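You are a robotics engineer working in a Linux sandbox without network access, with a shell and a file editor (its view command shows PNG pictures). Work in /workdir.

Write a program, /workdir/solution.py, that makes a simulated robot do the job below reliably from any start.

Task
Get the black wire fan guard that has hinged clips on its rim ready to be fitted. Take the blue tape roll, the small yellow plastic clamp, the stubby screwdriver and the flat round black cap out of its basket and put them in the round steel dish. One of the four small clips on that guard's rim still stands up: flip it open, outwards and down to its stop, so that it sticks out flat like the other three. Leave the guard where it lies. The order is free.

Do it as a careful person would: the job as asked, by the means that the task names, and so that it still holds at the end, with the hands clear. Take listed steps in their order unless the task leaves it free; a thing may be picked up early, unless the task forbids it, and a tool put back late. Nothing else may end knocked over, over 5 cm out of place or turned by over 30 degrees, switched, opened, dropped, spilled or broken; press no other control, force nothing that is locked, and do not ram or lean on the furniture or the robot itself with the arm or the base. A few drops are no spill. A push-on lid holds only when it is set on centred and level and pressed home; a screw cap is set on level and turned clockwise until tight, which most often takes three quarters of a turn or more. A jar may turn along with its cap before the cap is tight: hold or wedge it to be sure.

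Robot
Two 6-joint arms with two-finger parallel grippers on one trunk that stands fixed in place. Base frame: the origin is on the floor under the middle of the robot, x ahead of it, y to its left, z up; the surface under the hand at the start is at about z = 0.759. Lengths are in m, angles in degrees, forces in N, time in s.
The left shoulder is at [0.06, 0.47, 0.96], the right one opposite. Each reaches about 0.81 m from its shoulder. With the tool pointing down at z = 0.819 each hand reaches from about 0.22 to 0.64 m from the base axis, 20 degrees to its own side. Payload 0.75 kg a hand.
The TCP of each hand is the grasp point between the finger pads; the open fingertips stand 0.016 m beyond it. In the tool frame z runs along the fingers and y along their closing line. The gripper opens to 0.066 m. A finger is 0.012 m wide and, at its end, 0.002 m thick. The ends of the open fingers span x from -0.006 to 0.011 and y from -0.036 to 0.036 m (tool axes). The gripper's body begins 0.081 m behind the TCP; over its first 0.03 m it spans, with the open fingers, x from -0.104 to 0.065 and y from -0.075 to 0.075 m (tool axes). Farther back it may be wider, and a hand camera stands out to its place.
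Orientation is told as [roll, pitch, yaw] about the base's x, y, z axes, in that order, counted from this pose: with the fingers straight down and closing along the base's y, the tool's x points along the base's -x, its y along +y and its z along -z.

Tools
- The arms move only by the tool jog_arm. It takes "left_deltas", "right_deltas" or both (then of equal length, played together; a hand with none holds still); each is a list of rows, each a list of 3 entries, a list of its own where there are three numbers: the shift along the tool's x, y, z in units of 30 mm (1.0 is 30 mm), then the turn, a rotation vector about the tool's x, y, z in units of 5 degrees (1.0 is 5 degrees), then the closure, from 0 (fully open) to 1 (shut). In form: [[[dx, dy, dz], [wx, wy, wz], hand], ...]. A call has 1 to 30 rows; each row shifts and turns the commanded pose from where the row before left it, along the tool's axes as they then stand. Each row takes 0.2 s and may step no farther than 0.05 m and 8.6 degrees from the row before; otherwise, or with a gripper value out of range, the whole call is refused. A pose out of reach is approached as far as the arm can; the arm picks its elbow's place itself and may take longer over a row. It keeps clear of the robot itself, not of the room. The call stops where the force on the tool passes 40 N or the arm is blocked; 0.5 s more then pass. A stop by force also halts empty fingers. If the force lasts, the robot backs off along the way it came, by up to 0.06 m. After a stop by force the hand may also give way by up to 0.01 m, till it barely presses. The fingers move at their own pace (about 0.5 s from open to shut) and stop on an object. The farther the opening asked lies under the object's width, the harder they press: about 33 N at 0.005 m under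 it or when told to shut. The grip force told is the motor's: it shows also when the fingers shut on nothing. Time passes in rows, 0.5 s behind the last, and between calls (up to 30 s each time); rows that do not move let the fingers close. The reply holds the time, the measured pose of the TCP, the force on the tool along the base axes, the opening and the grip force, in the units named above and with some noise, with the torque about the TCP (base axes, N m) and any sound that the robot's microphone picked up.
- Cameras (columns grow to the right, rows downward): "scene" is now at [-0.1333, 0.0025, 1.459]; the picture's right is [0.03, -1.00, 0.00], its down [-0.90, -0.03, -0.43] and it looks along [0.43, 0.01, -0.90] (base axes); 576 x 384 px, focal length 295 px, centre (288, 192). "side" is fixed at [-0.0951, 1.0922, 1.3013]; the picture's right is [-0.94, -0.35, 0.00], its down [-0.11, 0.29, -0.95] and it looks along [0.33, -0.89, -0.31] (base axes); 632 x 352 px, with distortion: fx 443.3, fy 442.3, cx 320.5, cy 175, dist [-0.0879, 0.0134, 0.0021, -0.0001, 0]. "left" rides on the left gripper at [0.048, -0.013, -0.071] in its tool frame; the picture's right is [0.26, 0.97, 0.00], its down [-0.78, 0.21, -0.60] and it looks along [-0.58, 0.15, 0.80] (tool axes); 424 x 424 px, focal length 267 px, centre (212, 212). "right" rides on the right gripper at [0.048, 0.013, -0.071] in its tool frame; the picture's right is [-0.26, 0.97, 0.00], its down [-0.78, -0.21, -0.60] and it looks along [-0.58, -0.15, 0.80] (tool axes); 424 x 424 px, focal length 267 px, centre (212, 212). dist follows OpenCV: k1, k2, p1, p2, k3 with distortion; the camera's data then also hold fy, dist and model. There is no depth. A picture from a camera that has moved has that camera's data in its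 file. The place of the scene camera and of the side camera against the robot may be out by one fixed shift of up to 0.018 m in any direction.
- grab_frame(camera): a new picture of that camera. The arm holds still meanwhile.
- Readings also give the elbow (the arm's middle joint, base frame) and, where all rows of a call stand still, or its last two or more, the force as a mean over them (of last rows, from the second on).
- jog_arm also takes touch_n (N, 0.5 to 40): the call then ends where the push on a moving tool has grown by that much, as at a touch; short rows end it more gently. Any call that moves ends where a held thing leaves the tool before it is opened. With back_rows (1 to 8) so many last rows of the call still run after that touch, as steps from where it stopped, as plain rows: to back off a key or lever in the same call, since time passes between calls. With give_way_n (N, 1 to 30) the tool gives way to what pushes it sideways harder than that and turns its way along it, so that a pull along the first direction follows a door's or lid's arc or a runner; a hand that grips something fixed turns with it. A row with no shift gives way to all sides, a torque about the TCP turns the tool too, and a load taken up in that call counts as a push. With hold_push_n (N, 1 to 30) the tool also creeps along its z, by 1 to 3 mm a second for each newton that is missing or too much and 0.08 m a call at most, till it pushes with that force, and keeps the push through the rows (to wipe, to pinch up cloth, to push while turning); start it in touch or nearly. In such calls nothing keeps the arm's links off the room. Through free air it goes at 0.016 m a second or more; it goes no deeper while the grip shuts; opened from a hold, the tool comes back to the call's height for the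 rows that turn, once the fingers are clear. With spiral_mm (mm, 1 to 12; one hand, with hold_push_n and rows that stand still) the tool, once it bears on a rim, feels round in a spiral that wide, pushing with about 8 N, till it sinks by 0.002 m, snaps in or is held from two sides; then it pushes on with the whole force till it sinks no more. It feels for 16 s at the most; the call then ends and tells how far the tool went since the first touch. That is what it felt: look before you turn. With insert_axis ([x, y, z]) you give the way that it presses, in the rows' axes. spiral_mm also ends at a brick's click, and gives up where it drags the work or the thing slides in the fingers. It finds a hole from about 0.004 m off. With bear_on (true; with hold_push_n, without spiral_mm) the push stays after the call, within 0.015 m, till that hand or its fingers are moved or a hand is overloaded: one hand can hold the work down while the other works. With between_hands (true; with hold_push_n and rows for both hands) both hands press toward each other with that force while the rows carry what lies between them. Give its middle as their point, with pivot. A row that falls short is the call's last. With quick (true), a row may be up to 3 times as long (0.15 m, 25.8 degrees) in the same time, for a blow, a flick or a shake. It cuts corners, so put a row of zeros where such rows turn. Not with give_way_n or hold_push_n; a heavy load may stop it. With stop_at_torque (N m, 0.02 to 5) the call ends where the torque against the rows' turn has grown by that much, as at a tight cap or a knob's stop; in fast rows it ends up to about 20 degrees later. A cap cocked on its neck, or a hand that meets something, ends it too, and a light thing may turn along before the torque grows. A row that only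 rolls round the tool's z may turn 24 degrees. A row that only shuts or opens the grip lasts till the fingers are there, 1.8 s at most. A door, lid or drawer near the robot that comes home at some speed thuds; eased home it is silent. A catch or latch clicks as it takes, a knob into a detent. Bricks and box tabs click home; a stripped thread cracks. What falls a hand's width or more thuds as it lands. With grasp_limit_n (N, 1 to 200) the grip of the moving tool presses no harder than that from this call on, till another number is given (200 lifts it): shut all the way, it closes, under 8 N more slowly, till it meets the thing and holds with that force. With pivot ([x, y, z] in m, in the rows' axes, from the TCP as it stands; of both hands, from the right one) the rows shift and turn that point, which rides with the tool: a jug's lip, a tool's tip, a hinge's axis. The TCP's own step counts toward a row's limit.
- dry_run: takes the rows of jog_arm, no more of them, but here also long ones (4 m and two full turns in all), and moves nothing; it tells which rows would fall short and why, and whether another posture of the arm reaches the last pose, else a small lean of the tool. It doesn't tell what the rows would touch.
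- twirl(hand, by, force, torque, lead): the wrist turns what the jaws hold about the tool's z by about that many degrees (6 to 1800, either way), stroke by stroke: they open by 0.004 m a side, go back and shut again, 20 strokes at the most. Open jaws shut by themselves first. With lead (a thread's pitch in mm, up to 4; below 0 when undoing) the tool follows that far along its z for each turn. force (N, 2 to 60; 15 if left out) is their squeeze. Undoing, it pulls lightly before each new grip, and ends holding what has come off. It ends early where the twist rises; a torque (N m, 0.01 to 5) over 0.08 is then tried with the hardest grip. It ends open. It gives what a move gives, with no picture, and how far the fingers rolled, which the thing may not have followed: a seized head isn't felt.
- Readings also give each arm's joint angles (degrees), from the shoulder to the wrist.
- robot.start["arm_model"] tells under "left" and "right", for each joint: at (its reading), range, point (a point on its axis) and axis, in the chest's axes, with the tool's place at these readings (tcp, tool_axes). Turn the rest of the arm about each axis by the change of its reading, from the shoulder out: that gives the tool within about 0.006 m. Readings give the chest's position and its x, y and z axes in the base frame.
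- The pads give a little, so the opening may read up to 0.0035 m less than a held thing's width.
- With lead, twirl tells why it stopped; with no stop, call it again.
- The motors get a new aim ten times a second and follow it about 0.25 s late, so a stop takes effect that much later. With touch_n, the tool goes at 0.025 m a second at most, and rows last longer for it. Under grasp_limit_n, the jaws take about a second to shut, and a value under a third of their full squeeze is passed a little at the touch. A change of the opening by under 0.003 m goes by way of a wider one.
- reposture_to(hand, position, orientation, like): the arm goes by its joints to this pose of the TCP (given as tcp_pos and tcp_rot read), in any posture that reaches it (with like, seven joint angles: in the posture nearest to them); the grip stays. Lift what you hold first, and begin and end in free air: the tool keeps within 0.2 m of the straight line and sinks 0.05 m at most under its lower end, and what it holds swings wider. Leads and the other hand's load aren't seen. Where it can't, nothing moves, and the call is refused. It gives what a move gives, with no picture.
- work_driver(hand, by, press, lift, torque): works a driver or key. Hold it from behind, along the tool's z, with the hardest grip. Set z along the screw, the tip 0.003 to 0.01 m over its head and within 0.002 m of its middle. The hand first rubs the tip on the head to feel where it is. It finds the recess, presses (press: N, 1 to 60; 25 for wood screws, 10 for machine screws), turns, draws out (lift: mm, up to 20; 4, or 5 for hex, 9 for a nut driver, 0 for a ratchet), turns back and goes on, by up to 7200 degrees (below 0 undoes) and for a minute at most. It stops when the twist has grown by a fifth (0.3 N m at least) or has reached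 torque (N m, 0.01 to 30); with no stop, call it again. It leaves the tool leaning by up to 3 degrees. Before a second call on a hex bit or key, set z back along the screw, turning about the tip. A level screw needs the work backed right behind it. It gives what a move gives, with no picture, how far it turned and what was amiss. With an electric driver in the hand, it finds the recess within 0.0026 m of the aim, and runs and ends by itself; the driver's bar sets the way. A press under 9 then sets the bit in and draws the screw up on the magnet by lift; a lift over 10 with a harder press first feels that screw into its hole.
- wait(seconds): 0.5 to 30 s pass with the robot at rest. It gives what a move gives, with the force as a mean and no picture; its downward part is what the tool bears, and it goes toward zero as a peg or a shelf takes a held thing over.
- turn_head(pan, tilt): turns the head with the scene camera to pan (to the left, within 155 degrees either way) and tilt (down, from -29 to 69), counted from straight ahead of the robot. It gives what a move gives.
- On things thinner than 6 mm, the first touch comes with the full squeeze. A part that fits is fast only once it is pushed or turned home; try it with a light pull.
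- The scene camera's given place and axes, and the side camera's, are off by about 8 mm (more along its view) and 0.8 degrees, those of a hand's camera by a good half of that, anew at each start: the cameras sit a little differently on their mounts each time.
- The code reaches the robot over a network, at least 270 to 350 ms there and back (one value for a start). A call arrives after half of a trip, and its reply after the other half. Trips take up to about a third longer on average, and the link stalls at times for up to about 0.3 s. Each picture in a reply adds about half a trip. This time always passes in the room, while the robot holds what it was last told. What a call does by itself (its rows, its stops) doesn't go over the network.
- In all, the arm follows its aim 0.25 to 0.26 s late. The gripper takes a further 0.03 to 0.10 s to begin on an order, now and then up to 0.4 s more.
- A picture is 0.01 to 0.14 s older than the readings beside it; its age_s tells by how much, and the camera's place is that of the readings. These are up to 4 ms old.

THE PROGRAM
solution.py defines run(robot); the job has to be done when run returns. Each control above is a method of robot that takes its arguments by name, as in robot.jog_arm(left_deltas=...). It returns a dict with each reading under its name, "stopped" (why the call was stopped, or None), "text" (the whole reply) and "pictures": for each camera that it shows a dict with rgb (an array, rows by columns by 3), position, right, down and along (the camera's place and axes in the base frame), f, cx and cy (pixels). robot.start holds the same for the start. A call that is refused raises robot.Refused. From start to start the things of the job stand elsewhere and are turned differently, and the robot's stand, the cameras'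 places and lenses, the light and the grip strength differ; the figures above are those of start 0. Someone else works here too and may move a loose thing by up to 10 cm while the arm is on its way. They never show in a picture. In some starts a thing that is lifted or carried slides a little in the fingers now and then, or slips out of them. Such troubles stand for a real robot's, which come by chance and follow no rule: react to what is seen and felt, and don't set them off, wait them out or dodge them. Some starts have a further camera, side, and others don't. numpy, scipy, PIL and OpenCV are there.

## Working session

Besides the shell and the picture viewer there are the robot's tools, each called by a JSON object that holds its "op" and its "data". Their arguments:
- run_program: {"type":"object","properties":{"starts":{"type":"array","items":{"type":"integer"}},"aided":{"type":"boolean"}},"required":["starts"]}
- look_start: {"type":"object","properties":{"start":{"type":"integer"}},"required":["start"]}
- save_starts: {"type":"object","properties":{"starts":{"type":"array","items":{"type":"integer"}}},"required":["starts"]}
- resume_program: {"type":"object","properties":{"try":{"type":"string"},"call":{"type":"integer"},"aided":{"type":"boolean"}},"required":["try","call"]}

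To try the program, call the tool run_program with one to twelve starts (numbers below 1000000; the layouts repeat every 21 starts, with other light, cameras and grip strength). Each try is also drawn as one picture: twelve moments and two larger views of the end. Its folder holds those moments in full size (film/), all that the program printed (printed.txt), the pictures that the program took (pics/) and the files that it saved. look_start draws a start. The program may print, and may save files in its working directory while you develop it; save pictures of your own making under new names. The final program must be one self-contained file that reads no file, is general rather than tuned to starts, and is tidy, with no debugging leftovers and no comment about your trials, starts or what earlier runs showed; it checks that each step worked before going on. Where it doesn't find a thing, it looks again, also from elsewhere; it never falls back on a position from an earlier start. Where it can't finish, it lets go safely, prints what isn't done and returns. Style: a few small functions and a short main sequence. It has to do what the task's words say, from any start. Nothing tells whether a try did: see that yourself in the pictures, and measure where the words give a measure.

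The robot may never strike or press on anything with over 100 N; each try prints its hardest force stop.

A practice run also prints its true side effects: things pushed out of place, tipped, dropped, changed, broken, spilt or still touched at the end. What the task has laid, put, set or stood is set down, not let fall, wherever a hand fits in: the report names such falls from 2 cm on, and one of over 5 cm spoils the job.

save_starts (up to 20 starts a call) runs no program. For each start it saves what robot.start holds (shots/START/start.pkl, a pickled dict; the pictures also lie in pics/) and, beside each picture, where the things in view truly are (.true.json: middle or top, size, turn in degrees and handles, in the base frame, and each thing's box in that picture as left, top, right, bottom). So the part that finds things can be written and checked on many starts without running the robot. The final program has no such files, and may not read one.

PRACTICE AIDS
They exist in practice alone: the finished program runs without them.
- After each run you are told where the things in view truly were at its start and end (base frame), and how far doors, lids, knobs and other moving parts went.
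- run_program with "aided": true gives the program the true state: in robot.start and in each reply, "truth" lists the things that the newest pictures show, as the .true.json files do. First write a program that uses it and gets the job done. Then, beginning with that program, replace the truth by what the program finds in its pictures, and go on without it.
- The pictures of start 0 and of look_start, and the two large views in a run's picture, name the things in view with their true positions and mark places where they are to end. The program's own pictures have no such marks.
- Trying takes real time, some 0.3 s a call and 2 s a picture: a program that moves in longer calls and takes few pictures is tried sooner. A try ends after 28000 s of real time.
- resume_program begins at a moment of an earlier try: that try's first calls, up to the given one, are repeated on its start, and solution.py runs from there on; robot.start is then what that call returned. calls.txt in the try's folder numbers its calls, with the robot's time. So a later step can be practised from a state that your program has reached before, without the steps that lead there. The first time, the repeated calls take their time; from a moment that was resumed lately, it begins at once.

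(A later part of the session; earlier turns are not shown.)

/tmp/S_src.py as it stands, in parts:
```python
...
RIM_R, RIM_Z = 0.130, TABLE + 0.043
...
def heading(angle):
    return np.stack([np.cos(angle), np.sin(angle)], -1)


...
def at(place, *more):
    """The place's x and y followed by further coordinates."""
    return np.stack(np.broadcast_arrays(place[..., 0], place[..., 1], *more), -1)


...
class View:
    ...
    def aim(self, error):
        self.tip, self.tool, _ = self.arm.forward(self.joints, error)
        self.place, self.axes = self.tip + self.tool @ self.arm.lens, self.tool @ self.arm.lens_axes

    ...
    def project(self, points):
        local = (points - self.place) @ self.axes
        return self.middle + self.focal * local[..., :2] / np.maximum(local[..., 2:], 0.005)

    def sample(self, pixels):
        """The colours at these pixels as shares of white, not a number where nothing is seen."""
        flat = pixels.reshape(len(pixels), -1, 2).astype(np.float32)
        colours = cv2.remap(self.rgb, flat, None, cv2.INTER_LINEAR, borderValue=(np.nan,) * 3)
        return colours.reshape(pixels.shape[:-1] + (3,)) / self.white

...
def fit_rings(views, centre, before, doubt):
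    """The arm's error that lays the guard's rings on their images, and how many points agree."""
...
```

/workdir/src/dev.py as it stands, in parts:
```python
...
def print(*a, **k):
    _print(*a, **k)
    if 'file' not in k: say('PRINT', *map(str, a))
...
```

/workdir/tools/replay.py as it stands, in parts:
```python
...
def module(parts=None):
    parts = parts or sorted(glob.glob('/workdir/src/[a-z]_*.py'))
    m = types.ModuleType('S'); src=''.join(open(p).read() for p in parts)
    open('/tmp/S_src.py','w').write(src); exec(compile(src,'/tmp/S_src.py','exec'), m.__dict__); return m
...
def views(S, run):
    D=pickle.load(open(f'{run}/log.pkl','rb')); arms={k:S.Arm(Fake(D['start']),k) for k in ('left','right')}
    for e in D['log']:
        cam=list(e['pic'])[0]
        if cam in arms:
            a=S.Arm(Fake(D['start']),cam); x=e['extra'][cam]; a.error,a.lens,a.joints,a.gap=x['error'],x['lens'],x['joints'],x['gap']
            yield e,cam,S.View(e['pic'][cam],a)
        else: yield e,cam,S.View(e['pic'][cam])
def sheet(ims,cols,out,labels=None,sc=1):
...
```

```bash
cd /workdir; cat src/dev.py tools/replay.py tools/common.py; ls runs/007_start0; wc runs/007_start0/dev.txt
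```

```text
# ---- development only
import pickle as _pk, inspect as _insp, traceback as _tb
NAMES = dict(zip(("stubby screwdriver", "black cap", "tape roll", "yellow clamp"), ('stubby screwdriver', 'base cap', 'insulating tape', 'plain yoke clamp')))
class Rec:
    def __init__(s, robot):
        s._r = robot; s.start = robot.start; s.Refused = robot.Refused; s.log = []; s.last = robot.start; s.truth = {}
        s.f = open('dev.txt', 'w'); s.n = 0; s._t(robot.start)
    def _t(s, r):
        for t in r.get('truth', []): s.truth[t['name']] = dict(t, n=s.n)
    def __getattr__(s, name):
        fn = getattr(s._r, name)
        def call(**kw):
            r = fn(**kw); s.n += 1; s._t(r)
            if name == 'grab_frame':
                B = JOB[0].bench
                s.log.append(dict(n=s.n, pic=r['pictures'], truth=dict(s.truth), extra=EXTRA(), why=[f.function for f in _insp.stack(0)[1:8] if not f.function.startswith(('_', 'wrapped'))],
                                  guard=B.guard, dish=B.dish, spots={t.name: t.spot for t in B.things}))
            elif 'time_s' in r: s.last = r
            if r.get('stopped'): say('STOPPED', r['stopped'], '|', r['text'][:200].replace('\n', ';'))
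            for line in r['text'].split('\n'):
                if 'sound' in line or 'heard' in line: say('SOUND', line)
            return r
        return call
    def save(s):
        _pk.dump(dict(start=s.start, log=s.log), open('log.pkl', 'wb')); s.f.flush()
REC = None; JOB = []
def EXTRA(): return {a.side: dict(error=a.error.copy(), lens=a.lens.copy(), joints=a.joints.copy(), gap=a.gap) for a in JOB[0].arms}
def _fmt(x):
    if isinstance(x, np.ndarray): return np.array2string(x, precision=4, suppress_small=True, max_line_width=200)
    if isinstance(x, (float, np.floating)): return round(float(x), 4)
    if isinstance(x, (tuple, list)): return '(' + ' '.join(str(_fmt(y)) for y in x) + ')'
    return getattr(x, 'name', None) or getattr(x, 'side', None) or (x if isinstance(x, (str, int, bool, np.bool_, dict)) or x is None else '.')
def say(*a): print(f'[{REC.n} {REC.last["time_s"]:.0f}s]', *map(_fmt, a), file=REC.f, flush=True)
def tr(name):
    t = REC.truth.get(NAMES.get(name, name), {}); return {k: t[k] for k in ('centre', 'yaw', 'tilt', 'now', 'n') if k in t}
def _hook(owner, name, after):
    fn = owner[name] if isinstance(owner, dict) else getattr(owner, name)
    def wrapped(*a, **k):
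        r = fn(*a, **k); after(r, *a, **k); return r
    owner.__setitem__(name, wrapped) if isinstance(owner, dict) else setattr(owner, name, wrapped)
_hook(Job, '__init__', lambda r, s, robot: JOB.append(s))
def _mv(r, s, path, **k):
    e = s.pose() - s.unwound(path[-1]); say('      mv', s.side[0], path[-1].round(3), 'err', (e[:3] * 1e3).round(1), np.degrees(e[3:]).round(1), 'gap', s.gap, 'F', REC.last[s.side + '_ft_force'], 'elb', int(np.degrees(s.joints[2])))
_hook(Arm, 'move', _mv)
_hook(Arm, 'lower', lambda r, s, *a: say('   lower', s, round(r * 1e3, 1)))
_hook(Arm, 'grip', lambda r, s, o: say('   grip', s, o, s.gap))
_hook(Thing, 'seek', lambda r, s, v, near, half, b: say('  seek', s, near, half, '->', r, s.score, tr(s.name)))
_hook(Bench, 'plan', lambda r, s, t, arms: say('PLAN', t, r, s.debug))
_hook(Bench, 'chart', lambda r, s, v: say('CHART', r, s.scores, s.guard, s.dish, tr('rear fan guard'), tr('steel parts dish')))
_hook(Job, 'calibrate', lambda r, s, a: say('CAL', a, a.lens + TIP, np.degrees(a.error[:2]), a.error[2:]))
_hook(Job, 'open_clip', lambda r, s: say('CLIP', tr('left front guard clip'), tr('rear fan guard')))
_hook(globals(), 'fit_rings', lambda r, v, c, b, d: say('  rings', r[1], (r[0] - b) * 1e3))
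_hook(globals(), 'best_mark', lambda r, *a: say('  mark', np.degrees(r[0]), r[1]))
_hook(globals(), 'spot_dish', lambda r, v, near, *a: say('  dish', r, (r[0] - near) * 1e3, tr('steel parts dish')))
_print = print
def print(*a, **k):
    _print(*a, **k)
    if 'file' not in k: say('PRINT', *map(str, a))
_run = run
def run(robot):
    global REC
    REC = Rec(robot)
    try: _run(REC)
    finally: REC.save()
import sys, pickle, numpy as np, cv2, glob, os
import types
def module(parts=None):
    parts = parts or sorted(glob.glob('/workdir/src/[a-z]_*.py'))
    m = types.ModuleType('S'); src=''.join(open(p).read() for p in parts)
    open('/tmp/S_src.py','w').write(src); exec(compile(src,'/tmp/S_src.py','exec'), m.__dict__); return m
class Fake:
    def __init__(s,start): s.start=start
def views(S, run):
    D=pickle.load(open(f'{run}/log.pkl','rb')); arms={k:S.Arm(Fake(D['start']),k) for k in ('left','right')}
    for e in D['log']:
        cam=list(e['pic'])[0]
        if cam in arms:
            a=S.Arm(Fake(D['start']),cam); x=e['extra'][cam]; a.error,a.lens,a.joints,a.gap=x['error'],x['lens'],x['joints'],x['gap']
            yield e,cam,S.View(e['pic'][cam],a)
        else: yield e,cam,S.View(e['pic'][cam])
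def sheet(ims,cols,out,labels=None,sc=1):
    ims=[np.ascontiguousarray(np.nan_to_num(i,nan=128).clip(0,255).astype(np.uint8)) for i in ims]
    ims=[np.ascontiguousarray((i if i.ndim==3 else np.dstack([i]*3))[...,::-1]) for i in ims]
    if sc!=1: ims=[cv2.resize(i,None,fx=sc,fy=sc,interpolation=cv2.INTER_AREA if sc<1 else cv2.INTER_CUBIC) for i in ims]
    if labels:
        for i,l in zip(ims,labels): cv2.putText(i,str(l),(3,i.shape[0]-6),0,0.45,(0,0,0),3); cv2.putText(i,str(l),(3,i.shape[0]-6),0,0.45,(0,255,255),1)
    H=max(i.shape[0] for i in ims);W=max(i.shape[1] for i in ims)
    ims=[cv2.copyMakeBorder(i,0,H-i.shape[0],0,W-i.shape[1],0) for i in ims]
    while len(ims)%cols: ims.append(np.zeros_like(ims[0]))
    cv2.imwrite(out,np.vstack([np.hstack(ims[i:i+cols]) for i in range(0,len(ims),cols)]))
import pickle, json, glob, numpy as np, cv2
def load(s):
    return pickle.load(open(f'/workdir/shots/{s}/start.pkl','rb'))
def truth(s):
    T={}
    for f in glob.glob(f'/workdir/shots/{s}/pics/*.true.json'):
        for t in json.load(open(f))['things']: T.setdefault(t['name'],t)
    return T
calls.txt
dev.txt
film
film.png
log.pkl
pics
printed.txt
solution.py
  602 12755 68815 runs/007_start0/dev.txt
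```

```bash
cd /workdir; grep -v '      mv' runs/007_start0/dev.txt | cut -c1-260 | head -120
```

```text
[4 8s]   dish ([ 0.344 -0.172] 0.5515) [  -6. -172.] {'centre': [0.338, -0.155, 0.78], 'yaw': -89.0, 'tilt': 0, 'n': 4}
[4 8s] CHART True (0.6324 0.5515) [0.372 0.212] [ 0.344 -0.172] {'centre': [0.36, 0.23, 0.784], 'yaw': 0.0, 'tilt': 0, 'n': 4} {'centre': [0.338, -0.155, 0.78], 'yaw': -89.0, 'tilt': 0, 'n': 4}
[8 17s]   rings 361 [ -5.444   -5.64    -9.6711 -11.5601   4.9689]
[8 17s]   rings 361 [-0.0005  0.0525 -0.0011  0.0109  0.0209]
[8 17s] CAL right [ 0.0463  0.0133 -0.0644] [-0.3119 -0.3201] [ 0.0183 -0.0215  0.005 ]
[10 20s]   dish ([ 0.361 -0.172] 0.5455) [17.  0.] {'centre': [0.338, -0.155, 0.78], 'yaw': -89.0, 'tilt': 0, 'n': 10}
[10 20s]   seek black cap [ 0.361 -0.172  0.   ] 0.068 -> None 0.1992 {'centre': [0.4, 0.18, 0.768], 'yaw': -90.0, 'tilt': 2, 'n': 10}
[10 20s]   seek yellow clamp [ 0.361 -0.172  0.   ] 0.068 -> None 0.0 {'centre': [0.32, 0.18, 0.767], 'yaw': -45.0, 'tilt': 3, 'n': 10}
[10 20s]   seek stubby screwdriver [ 0.361 -0.172  0.   ] 0.068 -> None 0.3772 {'centre': [0.39, 0.26, 0.779], 'yaw': 0.0, 'tilt': 0, 'n': 10}
[10 20s]   seek tape roll [ 0.361 -0.172  0.   ] 0.068 -> None 0.0486 {'centre': [0.31, 0.26, 0.773], 'yaw': -90.0, 'tilt': 2, 'n': 10}
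[15 30s]   rings 399 [13.0637 46.479  20.4156 -9.3492  0.5591]
[15 30s]   rings 400 [ 0.1465  0.4115  0.1744 -0.0689  0.0108]
[15 30s] CAL left [ 0.0493 -0.0133 -0.0682] [0.7569 2.6866] [ 0.0226 -0.0074  0.0006]
[15 30s]   seek black cap [0.372 0.212 0.   ] 0.16 -> [0.4108 0.162  0.    ] 0.728 {'centre': [0.4, 0.18, 0.768], 'yaw': -90.0, 'tilt': 2, 'n': 15}
[15 30s]   seek yellow clamp [0.372 0.212 0.   ] 0.16 -> [0.33   0.1624 5.4478] 0.8646 {'centre': [0.32, 0.18, 0.767], 'yaw': -45.0, 'tilt': 3, 'n': 15}
[15 30s]   seek stubby screwdriver [0.372 0.212 0.   ] 0.16 -> [0.3736 0.2436 0.    ] 0.7256 {'centre': [0.39, 0.26, 0.779], 'yaw': 0.0, 'tilt': 0, 'n': 15}
[15 30s]   seek tape roll [0.372 0.212 0.   ] 0.16 -> [0.322 0.244 0.   ] 0.8098 {'centre': [0.31, 0.26, 0.773], 'yaw': -90.0, 'tilt': 2, 'n': 15}
[15 30s]   mark 115.0 0.2718
[17 34s]   rings 68 [-5.7592  9.8664  2.3721 -5.531  -1.2575]
[17 34s]   mark 116.0 0.3874
[23 45s]   rings 60 [-2.6725  2.1573  3.5707  0.4978  0.3007]
[23 45s]   mark 113.0 0.3719
[23 45s]   mark 119.0 0.004
[23 45s] PRINT Trouble: the clip does not lie flat
[26 50s]   dish ([ 0.344 -0.172] 0.5414) [  -6. -172.] {'centre': [0.338, -0.155, 0.78], 'yaw': -89.0, 'tilt': 0, 'n': 26}
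[26 50s] CHART True (0.6273 0.5414) [0.37  0.212] [ 0.344 -0.172] {'centre': [0.357, 0.229, 0.784], 'yaw': -4.0, 'tilt': 0, 'n': 26} {'centre': [0.338, -0.155, 0.78], 'yaw': -89.0, 'tilt': 0, 'n': 26}
[30 58s]   rings 405 [-3.2599 -0.9185 -0.7757  1.0746 -0.1043]
[30 58s]   rings 405 [-0.0018 -0.004  -0.0012 -0.0012 -0.0012]
[30 58s] CAL right [ 0.0463  0.0133 -0.0644] [-0.4988 -0.373 ] [ 0.0176 -0.0205  0.0049]
[32 62s]   dish ([ 0.361 -0.171] 0.5525) [17.  1.] {'centre': [0.338, -0.155, 0.78], 'yaw': -89.0, 'tilt': 0, 'n': 32}
[32 62s]   seek black cap [ 0.361 -0.171  0.   ] 0.068 -> None 0.194 {'centre': [0.393, 0.176, 0.768], 'yaw': -94.0, 'tilt': 2, 'n': 32}
[32 62s]   seek yellow clamp [ 0.361 -0.171  0.   ] 0.068 -> None 0.0 {'centre': [0.313, 0.182, 0.767], 'yaw': -49.0, 'tilt': 3, 'n': 32}
[32 62s]   seek stubby screwdriver [ 0.361 -0.171  0.   ] 0.068 -> None 0.3761 {'centre': [0.389, 0.256, 0.779], 'yaw': -4.0, 'tilt': 0, 'n': 32}
[32 62s]   seek tape roll [ 0.361 -0.171  0.   ] 0.068 -> None 0.0446 {'centre': [0.309, 0.262, 0.773], 'yaw': -94.0, 'tilt': 2, 'n': 32}
[37 73s]   rings 413 [ 5.9686 -0.9395 -0.1207  0.8504  0.6715]
[37 73s]   rings 413 [ 0.0072  0.0002  0.0023  0.0016 -0.0004]
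[37 73s] CAL left [ 0.0495 -0.0133 -0.0686] [0.6162 3.3217] [ 0.0264 -0.0096  0.0003]
[37 73s]   seek black cap [0.37  0.212 0.   ] 0.16 -> [0.4044 0.1596 0.    ] 0.7331 {'centre': [0.393, 0.176, 0.768], 'yaw': -94.0, 'tilt': 2, 'n': 37}
[37 73s]   seek yellow clamp [0.37  0.212 0.   ] 0.16 -> [0.3244 0.166  5.3978] 0.8753 {'centre': [0.313, 0.182, 0.767], 'yaw': -49.0, 'tilt': 3, 'n': 37}
[37 73s]   seek stubby screwdriver [0.37  0.212 0.   ] 0.16 -> [0.374  0.2436 6.1714] 0.7321 {'centre': [0.389, 0.256, 0.779], 'yaw': -4.0, 'tilt': 0, 'n': 37}
[37 73s]   seek tape roll [0.37  0.212 0.   ] 0.16 -> [0.3232 0.2468 0.    ] 0.8013 {'centre': [0.309, 0.262, 0.773], 'yaw': -94.0, 'tilt': 2, 'n': 37}
[37 73s]   mark 111.0 0.2977
[39 76s]   rings 68 [-4.5702  4.3917  1.1687 -3.3233 -0.5279]
[39 76s]   mark 112.0 0.3905
[45 87s]   rings 61 [-2.0805  1.4493  3.3007  0.5579  0.4809]
[45 87s]   mark 109.0 0.2984
[45 87s]   mark 115.0 0.0045
[45 87s] PRINT Trouble: the clip does not lie flat
[48 92s]   dish ([ 0.344 -0.172] 0.5422) [  -6. -172.] {'centre': [0.338, -0.155, 0.78], 'yaw': -89.0, 'tilt': 0, 'n': 48}
[48 92s] CHART True (0.6391 0.5422) [0.366 0.21 ] [ 0.344 -0.172] {'centre': [0.354, 0.228, 0.784], 'yaw': -9.0, 'tilt': 0, 'n': 48} {'centre': [0.338, -0.155, 0.78], 'yaw': -89.0, 'tilt': 0, 'n': 48}
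[52 101s]   rings 400 [ 5.2057  3.2585  3.1941 -1.1362  1.1534]
[52 101s]   rings 402 [0.0207 0.052  0.0157 0.0189 0.0138]
[52 101s] CAL right [ 0.0463  0.0133 -0.0644] [-0.1994 -0.1833] [ 0.0188 -0.0216  0.0061]
[54 104s]   dish ([ 0.362 -0.171] 0.5602) [18.  1.] {'centre': [0.338, -0.155, 0.78], 'yaw': -89.0, 'tilt': 0, 'n': 54}
[54 104s]   seek black cap [ 0.362 -0.171  0.   ] 0.068 -> None 0.193 {'centre': [0.386, 0.173, 0.768], 'yaw': -99.0, 'tilt': 2, 'n': 54}
[54 104s]   seek yellow clamp [ 0.362 -0.171  0.   ] 0.068 -> None 0.0 {'centre': [0.307, 0.184, 0.767], 'yaw': -54.0, 'tilt': 3, 'n': 54}
[54 104s]   seek stubby screwdriver [ 0.362 -0.171  0.   ] 0.068 -> None 0.3762 {'centre': [0.388, 0.253, 0.779], 'yaw': -9.0, 'tilt': 0, 'n': 54}
[54 104s]   seek tape roll [ 0.362 -0.171  0.   ] 0.068 -> None 0.0473 {'centre': [0.31, 0.265, 0.773], 'yaw': -99.0, 'tilt': 2, 'n': 54}
[59 115s]   rings 433 [  7.0191 -14.9989  -2.572    6.4683  -0.5525]
[59 115s]   rings 434 [ 0.0003 -0.0507 -0.0149  0.0139 -0.0049]
[59 115s] CAL left [ 0.0493 -0.0133 -0.0684] [0.6373 2.7941] [ 0.0223 -0.0079 -0.0003]
[59 115s]   seek black cap [0.366 0.21  0.   ] 0.16 -> [0.396  0.1548 0.    ] 0.7219 {'centre': [0.386, 0.173, 0.768], 'yaw': -99.0, 'tilt': 2, 'n': 59}
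[59 115s]   seek yellow clamp [0.366 0.21  0.   ] 0.16 -> [0.3164 0.168  5.336 ] 0.8553 {'centre': [0.307, 0.184, 0.767], 'yaw': -54.0, 'tilt': 3, 'n': 59}
[59 115s]   seek stubby screwdriver [0.366 0.21  0.   ] 0.16 -> [0.3716 0.2416 6.0714] 0.7336 {'centre': [0.388, 0.253, 0.779], 'yaw': -9.0, 'tilt': 0, 'n': 59}
[59 115s]   seek tape roll [0.366 0.21  0.   ] 0.16 -> [0.322  0.2488 0.    ] 0.8052 {'centre': [0.31, 0.265, 0.773], 'yaw': -99.0, 'tilt': 2, 'n': 59}
[59 115s]   mark 107.0 0.2878
[61 118s]   rings 68 [-4.7444  5.9689  2.1464 -4.5829 -0.5736]
[61 118s]   mark 108.0 0.3926
[67 130s]   rings 61 [-2.1739  2.145   1.8053 -1.0757  0.1912]
[67 130s]   mark 106.0 0.389
[67 130s]   mark 111.0 -0.0401
[67 130s] PRINT Trouble: the clip does not lie flat
[70 134s]   dish ([ 0.344 -0.172] 0.5445) [  -6. -172.] {'centre': [0.338, -0.155, 0.78], 'yaw': -89.0, 'tilt': 0, 'n': 70}
[70 134s] CHART True (0.6439 0.5445) [0.366 0.21 ] [ 0.344 -0.172] {'centre': [0.353, 0.228, 0.784], 'yaw': -11.0, 'tilt': 0, 'n': 70} {'centre': [0.338, -0.155, 0.78], 'yaw': -89.0, 'tilt': 0, 'n': 70}
[74 143s]   rings 390 [-0.7704 -1.5973  0.3087  0.0953 -0.4912]
[74 143s]   rings 391 [-0.0045 -0.0337 -0.0134 -0.0154 -0.0064]
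[74 143s] CAL right [ 0.0463  0.0133 -0.0644] [-0.2438 -0.2768] [ 0.0191 -0.0215  0.0056]
[76 146s]   dish ([ 0.363 -0.171] 0.553) [19.  1.] {'centre': [0.338, -0.155, 0.78], 'yaw': -89.0, 'tilt': 0, 'n': 76}
[76 146s]   seek black cap [ 0.363 -0.171  0.   ] 0.068 -> None 0.2017 {'centre': [0.383, 0.172, 0.768], 'yaw': -101.0, 'tilt': 2, 'n': 76}
[76 146s]   seek yellow clamp [ 0.363 -0.171  0.   ] 0.068 -> None 0.0 {'centre': [0.304, 0.186, 0.767], 'yaw': -56.0, 'tilt': 3, 'n': 76}
[76 146s]   seek stubby screwdriver [ 0.363 -0.171  0.   ] 0.068 -> None 0.3785 {'centre': [0.388, 0.251, 0.779], 'yaw': -11.0, 'tilt': 0, 'n': 76}
[76 146s]   seek tape roll [ 0.363 -0.171  0.   ] 0.068 -> None 0.044 {'centre': [0.31, 0.266, 0.773], 'yaw': -101.0, 'tilt': 2, 'n': 76}
[81 157s]   rings 446 [10.0321  2.1939  3.2748  1.3698  1.2672]
[81 157s]   rings 446 [ 0.0182  0.0235  0.0121 -0.0014  0.0017]
[81 157s] CAL left [ 0.0493 -0.0133 -0.0684] [0.8168 3.386 ] [ 0.0275 -0.0102  0.0006]
[81 157s]   seek black cap [0.366 0.21  0.   ] 0.16 -> [0.3948 0.154  0.    ] 0.739 {'centre': [0.383, 0.172, 0.768], 'yaw': -101.0, 'tilt': 2, 'n': 81}
[81 157s]   seek yellow clamp [0.366 0.21  0.   ] 0.16 -> [0.316  0.1692 5.236 ] 0.8624 {'centre': [0.304, 0.186, 0.767], 'yaw': -56.0, 'tilt': 3, 'n': 81}
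[81 157s]   seek stubby screwdriver [0.366 0.21  0.   ] 0.16 -> [0.3736 0.2408 6.0214] 0.7382 {'centre': [0.388, 0.251, 0.779], 'yaw': -11.0, 'tilt': 0, 'n': 81}
[81 157s]   seek tape roll [0.366 0.21  0.   ] 0.16 -> [0.324  0.2492 0.    ] 0.8029 {'centre': [0.31, 0.266, 0.773], 'yaw': -101.0, 'tilt': 2, 'n': 81}
[81 157s]   mark 104.0 0.2907
[83 160s]   rings 67 [-6.8315  3.7765 -0.0372 -3.6892 -0.5783]
[83 160s]   mark 105.0 0.4096
[89 172s]   rings 62 [-3.0449  0.4651  2.6285 -0.7519  0.267 ]
[89 172s]   mark 102.0 0.377
[89 172s]   mark 108.0 0.0076
[89 172s] PRINT Trouble: the clip does not lie flat
[92 176s]   dish ([ 0.344 -0.172] 0.5442) [  -6. -172.] {'centre': [0.338, -0.155, 0.78], 'yaw': -89.0, 'tilt': 0, 'n': 92}
[92 176s] CHART True (0.6392 0.5442) [0.362 0.21 ] [ 0.344 -0.172] {'centre': [0.35, 0.228, 0.784], 'yaw': -15.0, 'tilt': 0, 'n': 92} {'centre': [0.338, -0.155, 0.78], 'yaw': -89.0, 'tilt': 0, 'n': 92}
[96 185s]   rings 400 [-0.8892 -0.7955  0.0946 -0.3329 -0.0306]
[96 185s]   rings 400 [-0.0008 -0.0008 -0.0001  0.0002 -0.0004]
[96 185s] CAL right [ 0.0463  0.0133 -0.0644] [-0.2948 -0.3224] [ 0.0172 -0.0218  0.0055]
[98 189s]   dish ([ 0.36  -0.172] 0.5676) [16.  0.] {'centre': [0.338, -0.155, 0.78], 'yaw': -89.0, 'tilt': 0, 'n': 98}
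[98 189s]   seek black cap [ 0.36  -0.172  0.   ] 0.068 -> None 0.1964 {'centre': [0.377, 0.17, 0.768], 'yaw': -104.0, 'tilt': 2, 'n': 98}
[98 189s]   seek yellow clamp [ 0.36  -0.172  0.   ] 0.068 -> None 0.0 {'centre': [0.298, 0.19, 0.767], 'yaw': -60.0, 'tilt': 3, 'n': 98}
[98 189s]   seek stubby screwdriver [ 0.36  -0.172  0.   ] 0.068 -> None 0.3759 {'centre': [0.387, 0.249, 0.779], 'yaw': -15.0, 'tilt': 0, 'n': 98}
[98 189s]   seek tape roll [ 0.36  -0.172  0.   ] 0.068 -> None 0.0534 {'centre': [0.31, 0.269, 0.773], 'yaw': -106.0, 'tilt': 2, 'n': 98}
[103 199s]   rings 433 [  7.083  -10.9466  -0.6479   3.9212  -0.2069]
[103 199s]   rings 433 [ 0.0018 -0.0388 -0.0114  0.0111 -0.0031]
[103 199s] CAL left [ 0.0493 -0.0133 -0.0684] [0.6568 2.9997] [ 0.0235 -0.0087  0.    ]
[103 199s]   seek black cap [0.362 0.21  0.   ] 0.16 -> [0.3864 0.152  0.    ] 0.7196 {'centre': [0.377, 0.17, 0.768], 'yaw': -104.0, 'tilt': 2, 'n': 103}
[103 199s]   seek yellow clamp [0.362 0.21  0.   ] 0.16 -> [0.3092 0.1732 5.186 ] 0.8576 {'centre': [0.298, 0.19, 0.767], 'yaw': -60.0, 'tilt': 3, 'n': 103}
[103 199s]   seek stubby screwdriver [0.362 0.21  0.   ] 0.16 -> [0.3708 0.2404 5.9714] 0.7305 {'centre': [0.387, 0.249, 0.779], 'yaw': -15.0, 'tilt': 0, 'n': 103}
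[103 199s]   seek tape roll [0.362 0.21  0.   ] 0.16 -> [0.3224 0.2528 0.    ] 0.8 {'centre': [0.31, 0.269, 0.773], 'yaw': -106.0, 'tilt': 2, 'n': 103}
[103 199s] PLAN black cap (left (0.0 0.0) [0.3864 0.152  4.9742] [ 0.361 -0.006  5.236]) (0.0824 6.0631 0.0126)
[105 204s]   seek black cap [0.3864 0.152  4.9742] 0.05 -> [0.3884 0.1548 4.9742] 0.7583 {'centre': [0.377, 0.17, 0.768], 'yaw': -104.0, 'tilt': 2, 'n': 105}
[111 214s]    lower left -0.9
[112 215s]    grip left 0.0 0.0486
[120 229s]    lower left 2.2
[121 231s]    grip left 0.0556 0.0554
[122 233s] PLAN black cap (right (3.1416 0.2) [ 0.361 -0.006 10.472] [ 0.3763 -0.1388  4.1888]) (0.321 0.6045 0.3744)
```

View /workdir/runs/007_start0/film.png

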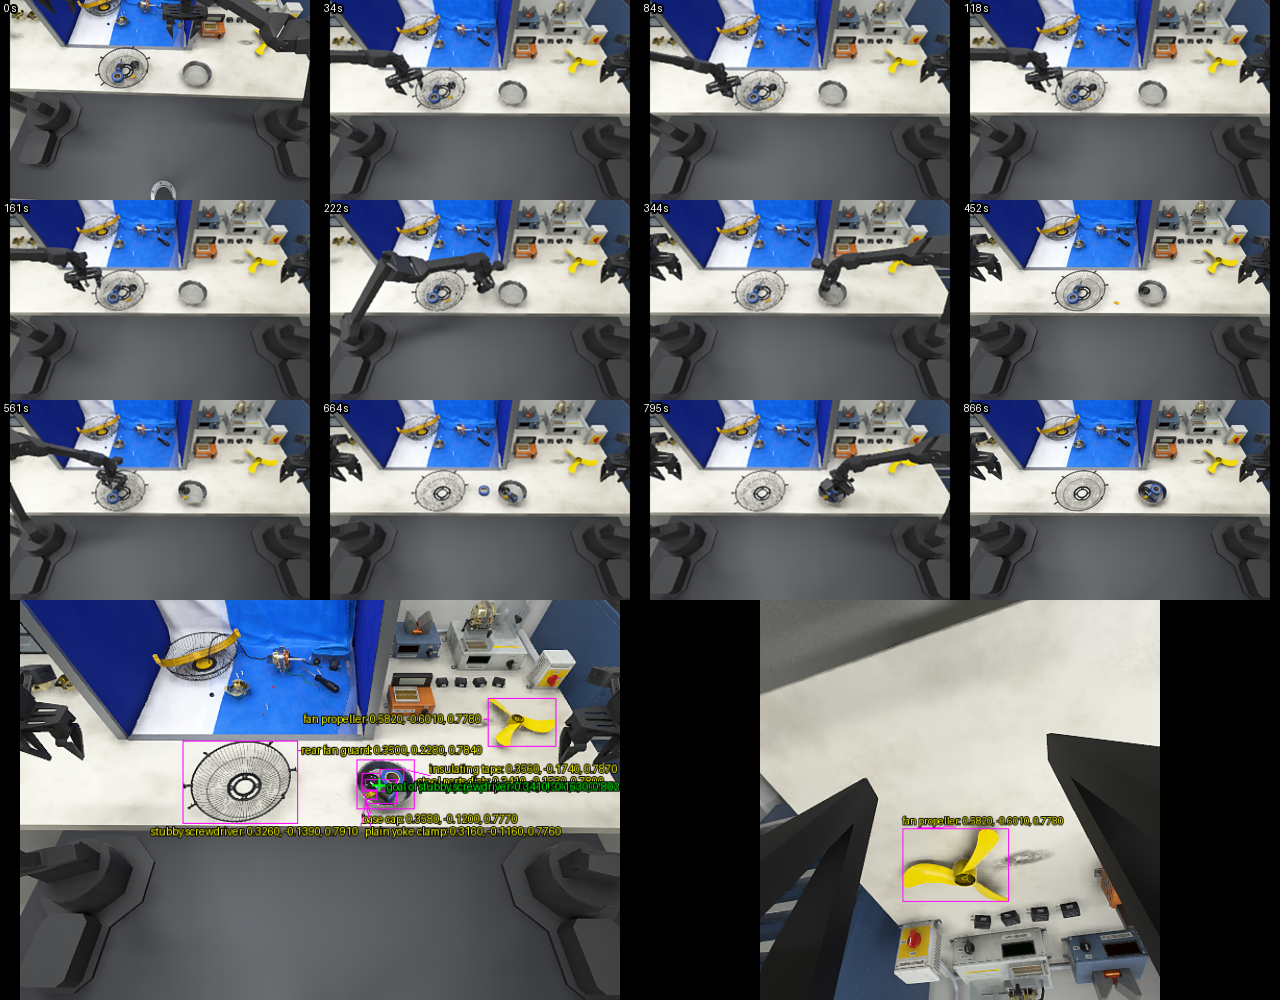

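```bash
cd /workdir; grep -v '      mv' runs/007_start0/dev.txt | cut -c1-230 | sed -n '120,400p' | grep -v 'rings\|CHART\|CAL\|-> None\|0\.16 ->' | head -120
```

```text
[122 233s] PLAN black cap (right (3.1416 0.2) [ 0.361 -0.006 10.472] [ 0.3763 -0.1388  4.1888]) (0.321 0.6045 0.3744)
[125 243s]   seek black cap [ 0.361 -0.006 10.472] 0.05 -> [ 0.3722 -0.0128 10.472 ] 0.9116 {'centre': [0.352, 0.008, 0.763], 'yaw': -88.0, 'tilt': 0, 'n': 125}
[125 243s] PLAN black cap (right (3.1416 0.2) [ 0.3722 -0.0128 10.472 ] [ 0.3763 -0.1388  4.1888]) (0.3267 0.6045 0.3744)
[127 246s]   seek black cap [ 0.3722 -0.0128 10.472 ] 0.05 -> [ 0.3714 -0.0136 10.472 ] 0.8715 {'centre': [0.352, 0.008, 0.763], 'yaw': -88.0, 'tilt': 0, 'n': 127}
[132 254s]    lower right 4.1
[133 256s]    grip right 0.0 0.0484
[136 261s]   dish ([ 0.362 -0.174] 0.3332) [ 2. -2.] {'centre': [0.338, -0.155, 0.78], 'yaw': -89.0, 'tilt': 0, 'n': 136}
[140 268s]    lower right 18.3
[140 268s] PRINT Trouble: the black cap does not get down
[147 280s]    lower right 4.0
[148 283s]    grip right 0.0554 0.0554
[152 291s]   dish ([ 0.352 -0.174] 0.5354) [   2. -174.] {'centre': [0.339, -0.153, 0.78], 'yaw': -89.0, 'tilt': 0, 'n': 152}
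[158 304s]   dish ([ 0.36 -0.17] 0.5761) [8. 4.] {'centre': [0.339, -0.153, 0.78], 'yaw': -89.0, 'tilt': 0, 'n': 158}
[166 323s] PLAN black cap (right (0.0 0.2) [ 0.3638 -0.0085  1.0472] [ 0.3763 -0.1368  1.0472]) (0.3225 0.6044 0.3743)
[168 326s]   seek black cap [ 0.3638 -0.0085  1.0472] 0.05 -> [ 0.371  -0.0125  1.0472] 0.8869 {'centre': [0.351, 0.009, 0.763], 'yaw': -89.0, 'tilt': 0, 'n': 168}
[173 334s]    lower right 3.6
[174 336s]    grip right 0.0 0.0484
[177 341s]   dish ([ 0.363 -0.172] 0.3358) [ 3. -2.] {'centre': [0.339, -0.153, 0.78], 'yaw': -89.0, 'tilt': 0, 'n': 177}
[181 348s]    lower right 16.9
[182 351s]    grip right 0.0554 0.0554
[185 355s]   dish ([ 0.36  -0.169] 0.6163) [-3.  3.] {'centre': [0.339, -0.151, 0.78], 'yaw': -91.0, 'tilt': 0, 'n': 185}
[185 355s]   seek black cap [ 0.36  -0.169  0.   ] 0.068 -> [ 0.38  -0.135  0.   ] 0.5695 {'centre': [0.357, -0.12, 0.777], 'yaw': -89.0, 'tilt': 0, 'n': 185}
[185 355s] PLAN yellow clamp (left (0.0 0.0) [0.3092 0.1728 5.136 ] [0.2985 0.0205 4.4596]) (0.0358 6.7856 0.1057)
[188 363s]   seek yellow clamp [0.3092 0.1728 5.136 ] 0.05 -> [0.3112 0.1736 5.236 ] 0.9049 {'centre': [0.298, 0.189, 0.767], 'yaw': -60.0, 'tilt': 3, 'n': 188}
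[194 373s]    lower left -1.4
[195 374s]    grip left 0.0 0.013
[203 388s]    lower left 2.0
[204 390s]    grip left 0.0197 0.0198
[205 392s] PLAN yellow clamp (right (3.1416 0.2) [0.2985 0.0205 4.4596] [ 0.407  -0.1712  3.4124]) (0.3455 0.978 0.6014)
[208 403s]   seek yellow clamp [0.2985 0.0205 4.4596] 0.05 -> [0.3085 0.0157 4.4596] 0.8467 {'centre': [0.288, 0.036, 0.762], 'yaw': -104.0, 'tilt': 0, 'n': 208}
[214 413s]    lower right 3.1
[215 414s]    grip right 0.0 0.0127
[218 419s]   dish ([ 0.362 -0.176] 0.6819) [ 2. -7.] {'centre': [0.339, -0.151, 0.78], 'yaw': -91.0, 'tilt': 0, 'n': 218}
[222 427s]    lower right 16.8
[222 427s] PRINT Trouble: the yellow clamp does not get down
[230 441s]    lower right 3.3
[231 443s]    grip right 0.0197 0.0198
[235 451s]   dish ([ 0.346 -0.172] 0.551) [  -4. -172.] {'centre': [0.341, -0.153, 0.78], 'yaw': -88.0, 'tilt': 0, 'n': 235}
[241 464s]   dish ([ 0.364 -0.17 ] 0.5782) [18.  2.] {'centre': [0.341, -0.153, 0.78], 'yaw': -88.0, 'tilt': 0, 'n': 241}
[241 464s]   seek black cap [ 0.364 -0.17   0.   ] 0.068 -> [ 0.3816 -0.1364  0.    ] 0.5632 {'centre': [0.357, -0.121, 0.777], 'yaw': -86.0, 'tilt': 0, 'n': 241}
[263 512s] PLAN yellow clamp (right (0.0 0.0) [0.3   0.012 1.459] [ 0.3385 -0.1304  2.0854]) (0.0724 0.9476 0.4929)
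[265 516s]   seek yellow clamp [0.3   0.012 1.459] 0.05 -> [0.308  0.0148 1.309 ] 0.8546 {'centre': [0.288, 0.036, 0.762], 'yaw': -106.0, 'tilt': 0, 'n': 265}
[271 526s]    lower right 3.1
[272 527s]    grip right 0.0 0.0127
[275 532s]   dish ([ 0.358 -0.174] 0.6794) [-6. -4.] {'centre': [0.341, -0.153, 0.78], 'yaw': -88.0, 'tilt': 0, 'n': 275}
[279 540s]    lower right 16.4
[280 542s]    grip right 0.0197 0.0198
[283 547s]   dish ([ 0.363 -0.17 ] 0.5855) [5. 4.] {'centre': [0.341, -0.153, 0.78], 'yaw': -88.0, 'tilt': 0, 'n': 283}
[283 547s]   seek black cap [ 0.363 -0.17   0.   ] 0.068 -> [ 0.381  -0.1368  0.    ] 0.5547 {'centre': [0.358, -0.121, 0.777], 'yaw': -86.0, 'tilt': 0, 'n': 283}
[283 547s]   seek yellow clamp [ 0.363 -0.17   0.   ] 0.068 -> [ 0.335  -0.1284  5.236 ] 0.842 {'centre': [0.314, -0.115, 0.776], 'yaw': -61.0, 'tilt': 0, 'n': 283}
[283 547s] PLAN stubby screwdriver (left (0.0 0.0) [0.37   0.2404 6.0214] [ 0.3625 -0.0175  6.2832]) (0.0858 6.0088 0.225)
[286 555s]   seek stubby screwdriver [0.37   0.2404 6.0214] 0.05 -> [0.3708 0.2424 6.0214] 0.7266 {'centre': [0.386, 0.25, 0.779], 'yaw': -13.0, 'tilt': 0, 'n': 286}
[290 562s]    lower left 0.3
[291 564s]    grip left 0.0 0.0346
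[299 579s]    lower left 0.3
[300 580s]    grip left 0.0416 0.0416
[301 583s] PLAN stubby screwdriver (right (0.0 0.0) [ 0.3625 -0.0175  6.2832] [ 0.3284 -0.1792  0.7854]) (0.2005 0.3709 0.067)
[304 593s]   seek stubby screwdriver [ 0.3625 -0.0175  6.2832] 0.05 -> [ 0.3773 -0.0275  6.3832] 0.7574 {'centre': [0.382, -0.004, 0.775], 'yaw': 2.0, 'tilt': 0, 'n': 304}
[304 593s] PLAN stubby screwdriver (right (0.0 0.0) [ 0.3773 -0.0275  6.3832] [ 0.3284 -0.1792  0.7854]) (0.215 0.3709 0.067)
[306 596s]   seek stubby screwdriver [ 0.3773 -0.0275  6.3832] 0.05 -> [ 0.3761 -0.0275  6.3832] 0.7417 {'centre': [0.382, -0.004, 0.775], 'yaw': 2.0, 'tilt': 0, 'n': 306}
[310 603s]    lower right 1.1
[311 604s]    grip right 0.0 0.0338
[314 609s]   dish ([ 0.362 -0.175] 0.5033) [-1. -5.] {'centre': [0.341, -0.153, 0.78], 'yaw': -88.0, 'tilt': 0, 'n': 314}
[319 618s]    lower right 11.9
[320 620s]    grip right 0.0405 0.0406
[323 623s]   dish ([ 0.362 -0.171] 0.5898) [0. 4.] {'centre': [0.341, -0.153, 0.78], 'yaw': -88.0, 'tilt': 0, 'n': 323}
[323 623s]   seek black cap [ 0.362 -0.171  0.   ] 0.068 -> [ 0.3808 -0.137   0.    ] 0.5081 {'centre': [0.358, -0.121, 0.777], 'yaw': -86.0, 'tilt': 0, 'n': 323}
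[323 623s]   seek yellow clamp [ 0.362 -0.171  0.   ] 0.068 -> [ 0.336  -0.1306  5.236 ] 0.7063 {'centre': [0.317, -0.118, 0.776], 'yaw': -61.0, 'tilt': 0, 'n': 323}
[323 623s]   seek stubby screwdriver [ 0.362 -0.171  0.   ] 0.068 -> [ 0.3272 -0.1774  0.6854] 0.6823 {'centre': [0.327, -0.141, 0.791], 'yaw': 41.0, 'tilt': 3, 'n': 323}
[323 623s] PLAN tape roll (left (3.1416 0.0) [0.322  0.2516 2.3562] [ 0.3745 -0.018   1.5708]) (0.0019 6.2043 0.0996)
[326 631s]   seek tape roll [0.322  0.2516 2.3562] 0.05 -> [0.3212 0.2524 2.3562] 0.8527 {'centre': [0.307, 0.268, 0.773], 'yaw': -103.0, 'tilt': 2, 'n': 326}
[330 638s]    lower left 0.4
[331 640s]    grip left 0.0 0.0135
[339 655s]    lower left 2.3
[340 656s]    grip left 0.0205 0.0205
[341 658s] PLAN tape roll (right (0.0 0.0) [ 0.3745 -0.018   7.5922] [ 0.379  -0.1979  2.0944]) (0.0786 0.8053 0.1998)
[344 668s]   seek tape roll [ 0.3745 -0.018   7.5922] 0.05 -> [ 0.3845 -0.0248  7.5922] 0.8177 {'centre': [0.363, -0.004, 0.768], 'yaw': -150.0, 'tilt': 0, 'n': 344}
[344 668s] PLAN tape roll (right (0.0 0.0) [ 0.3845 -0.0248  7.5922] [ 0.379  -0.1979  2.0944]) (0.076 0.8053 0.1998)
[346 671s]   seek tape roll [ 0.3845 -0.0248  7.5922] 0.05 -> [ 0.3833 -0.0248  7.5922] 0.8336 {'centre': [0.363, -0.004, 0.768], 'yaw': -150.0, 'tilt': 0, 'n': 346}
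[350 678s]    lower right 2.7
[351 680s]    grip right 0.0 0.0135
[354 685s]   dish ([ 0.358 -0.17 ] 0.4038) [-4.  1.] {'centre': [0.341, -0.153, 0.78], 'yaw': -88.0, 'tilt': 0, 'n': 354}
[358 692s]    lower right 17.1
[358 692s] PRINT Trouble: the tape roll does not get down
[366 706s]    lower right 1.8
[367 708s]    grip right 0.0205 0.0203
[371 716s]   dish ([ 0.352 -0.172] 0.5362) [   2. -172.] {'centre': [0.341, -0.153, 0.78], 'yaw': -88.0, 'tilt': 0, 'n': 371}
[377 729s]   dish ([ 0.364 -0.17 ] 0.5825) [12.  2.] {'centre': [0.341, -0.153, 0.78], 'yaw': -88.0, 'tilt': 0, 'n': 377}
[377 729s]   seek yellow clamp [ 0.364 -0.17   0.   ] 0.068 -> [ 0.338  -0.13    5.2978] 0.7351 {'centre': [0.316, -0.117, 0.776], 'yaw': -62.0, 'tilt': 0, 'n': 377}
[377 729s]   seek stubby screwdriver [ 0.364 -0.17   0.   ] 0.068 -> [ 0.3292 -0.1772  0.7354] 0.6876 {'centre': [0.327, -0.14, 0.791], 'yaw': 43.0, 'tilt': 3, 'n': 377}
[395 769s] PLAN tape roll (right (0.0 0.0) [ 0.3768 -0.014   1.5708] [ 0.381  -0.1969  2.0944]) (0.1142 0.7409 0.1996)
[397 773s]   seek tape roll [ 0.3768 -0.014   1.5708] 0.05 -> [ 0.3828 -0.0212  1.5708] 0.8397 {'centre': [0.362, -0.001, 0.768], 'yaw': -143.0, 'tilt': 0, 'n': 397}
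[401 780s]    lower right 0.6
[402 781s]    grip right 0.0 0.0127
[405 786s]   dish ([ 0.359 -0.17 ] 0.4075) [-5.  0.] {'centre': [0.341, -0.153, 0.78], 'yaw': -88.0, 'tilt': 0, 'n': 405}
[409 794s]    lower right 15.6
[410 795s]    grip right 0.02 0.02
[413 801s]   dish ([ 0.362 -0.17 ] 0.6283) [3. 0.] {'centre': [0.341, -0.153, 0.78], 'yaw': -88.0, 'tilt': 0, 'n': 413}
[413 801s]   seek yellow clamp [ 0.362 -0.17   0.   ] 0.068 -> [ 0.336 -0.13   5.236] 0.6975 {'centre': [0.316, -0.116, 0.776], 'yaw': -63.0, 'tilt': 0, 'n': 413}
[413 801s]   seek stubby screwdriver [ 0.362 -0.17   0.   ] 0.068 -> [ 0.3284 -0.1772  0.8354] 0.6291 {'centre': [0.326, -0.139, 0.791], 'yaw': 46.0, 'tilt': 3, 'n': 413}
[413 801s] PRINT Trouble: the tape roll is not to be seen in the dish
[416 806s]   dish ([ 0.352 -0.172] 0.561) [   2. -172.] {'centre': [0.341, -0.153, 0.78], 'yaw': -88.0, 'tilt': 0, 'n': 416}
[422 819s]   dish ([ 0.362 -0.169] 0.5955) [10.  3.] {'centre': [0.341, -0.153, 0.78], 'yaw': -88.0, 'tilt': 0, 'n': 422}
[422 819s]   seek yellow clamp [ 0.362 -0.169  0.   ] 0.068 -> [ 0.3372 -0.1282  5.236 ] 0.7277 {'centre': [0.316, -0.116, 0.776], 'yaw': -63.0, 'tilt': 0, 'n': 422}
[422 819s]   seek stubby screwdriver [ 0.362 -0.169  0.   ] 0.068 -> [ 0.33   -0.1762  0.8354] 0.6301 {'centre': [0.326, -0.139, 0.791], 'yaw': 46.0, 'tilt': 3, 'n': 422}
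[441 866s] PRINT Not done: the clip is not open
```

```bash
cd /workdir; export OMP_NUM_THREADS=1; cat > /tmp/v1.py <<'E'
import sys; sys.path.insert(0,'tools')
from replay import *
S=module()
V=[(e,c,v) for e,c,v in views(S,'runs/007_start0') if e['n']<=23]
print([(e['n'],c,e['why'][:3]) for e,c,v in V])
sel=[(e,c,v) for e,c,v in V if e['n'] in (6,8,13,15,17,10)]
sheet([v.whole for e,c,v in sel],3,'/tmp/a.png',[f"{e['n']} {c}" for e,c,v in sel])
E
python /tmp/v1.py
```

```text
[(4, 'scene', ['survey', 'attempt', 'run']), (6, 'right', ['look', 'overlook', 'calibrate']), (8, 'right', ['look', 'overlook', 'calibrate']), (10, 'right', ['look', 'overlook', 'inspect_dish']), (13, 'left', ['look', 'overlook', 'calibrate']), (15, 'left', ['look', 'overlook', 'calibrate']), (17, 'left', ['look', 'view_clip', 'open_clip']), (23, 'left', ['look', 'view_clip', 'open_clip'])]
```

View /tmp/a.png

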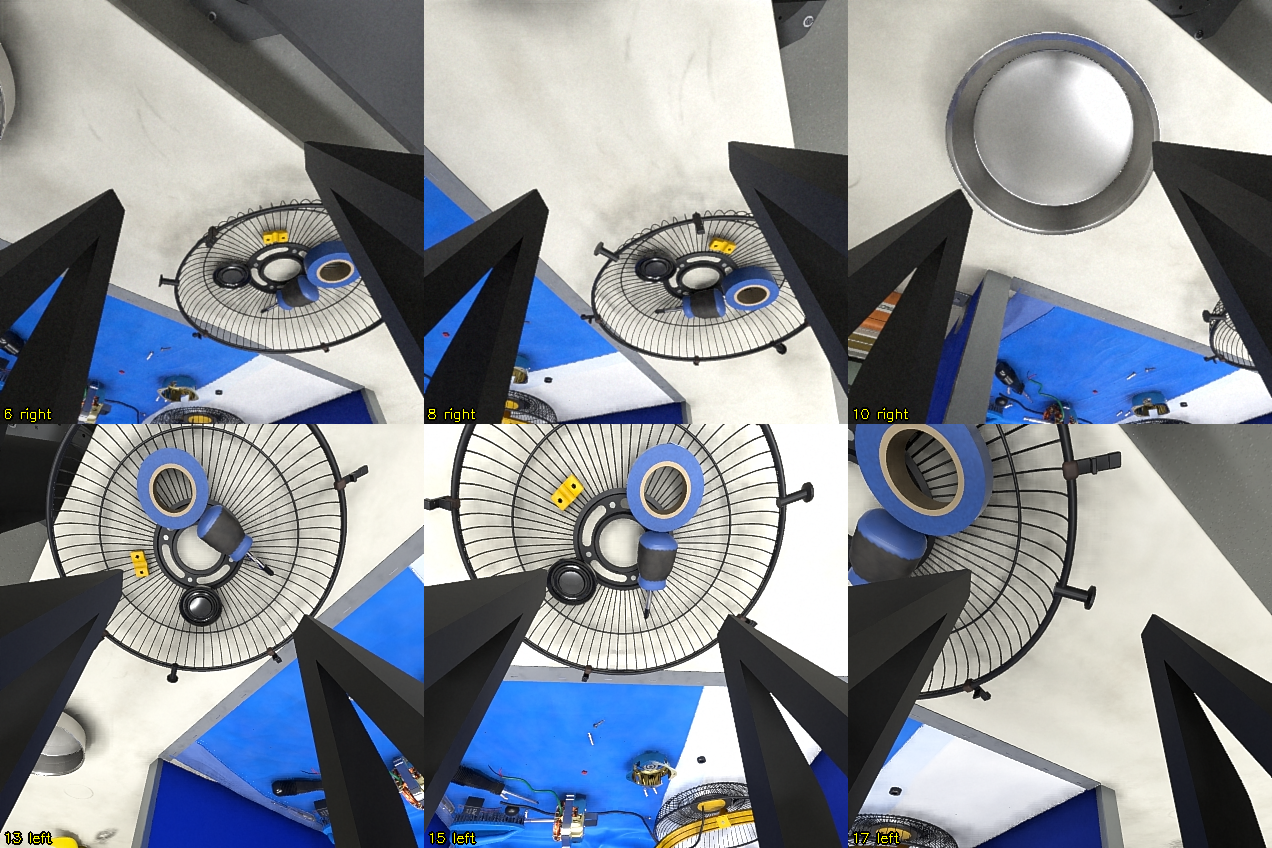

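```bash
cd /workdir; export OMP_NUM_THREADS=1; cat > /tmp/v2.py <<'E'
import sys; sys.path.insert(0,'tools')
from replay import *
S=module()
V={e['n']:(e,c,v) for e,c,v in views(S,'runs/007_start0')}
g=V[15][0]['guard']
# unwrap: for each view, sample the cylinder r=RIM_R+0.004 (az x z)
ims=[];lab=[]
err={'right':V[10][0]['extra']['right']['error'],'left':V[17][0]['extra']['left']['error']}
lens={'right':V[10][0]['extra']['right']['lens'],'left':V[17][0]['extra']['left']['lens']}
for n in (6,8,13,15,17):
    e,c,v=V[n]; v.arm.lens=lens[c]
    er,ag=S.fit_rings([v],g,err[c],[0.005,0.005,0.01,0.01,0.001]); v.aim(er); v.rgb=v.whole
    az=np.radians(np.arange(-180,180,0.25)); 
    r=np.arange(0.17,0.115,-0.0006)
    P=S.at(g+r[:,None,None]*S.heading(az)[None],S.RIM_Z)
    ims.append(v.sample(v.project(P))*230); lab.append(f'{n} {c} cam {np.round(v.place-np.r_[g,0],3)} ag {ag}')
sheet(ims,1,'/tmp/a.png',lab)
import json
print(json.dumps({k:V[15][0]['truth'][k] for k in V[15][0]['truth'] if 'guard' in k or 'dish' in k})[:2500])
E
python /tmp/v2.py
```

```text
{"steel parts dish": {"name": "steel parts dish", "centre": [0.338, -0.155, 0.78], "size": [0.15, 0.146, 0.042], "yaw": -89.0, "tilt": 0, "foot_top_z": [0.759, 0.801], "n": 15}, "left front guard clip": {"name": "left front guard clip", "centre": [0.327, 0.099, 0.815], "handles": [[0.327, 0.098, 0.822]], "moves": "turns", "axis": [0.97, -0.24, 0.0], "pivot": [0.329, 0.104, 0.802], "now": 0.0, "shut_open": [0.0, 90.0], "n": 15}, "right back guard clip": {"name": "right back guard clip", "centre": [0.418, 0.361, 0.797], "handles": [[0.421, 0.367, 0.796]], "moves": "turns", "axis": [-0.91, 0.41, 0.0], "pivot": [0.413, 0.349, 0.802], "now": 90.0, "shut_open": [0.0, 90.0], "n": 15}, "left back guard clip": {"name": "left back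 guard clip", "centre": [0.25, 0.322, 0.797], "handles": [[0.245, 0.326, 0.796]], "moves": "turns", "axis": [-0.64, -0.77, 0.0], "pivot": [0.26, 0.314, 0.802], "now": 90.0, "shut_open": [0.0, 90.0], "n": 15}, "right front guard clip": {"name": "right front guard clip", "centre": [0.499, 0.195, 0.797], "handles": [[0.506, 0.194, 0.796]], "moves": "turns", "axis": [0.24, 0.97, 0.0], "pivot": [0.486, 0.199, 0.802], "now": 90.0, "shut_open": [0.0, 90.0], "n": 15}, "rear fan guard": {"name": "rear fan guard", "centre": [0.36, 0.23, 0.784], "size": [0.267, 0.277, 0.05], "yaw": 0.0, "tilt": 0, "foot_top_z": [0.759, 0.809], "n": 15}}
```

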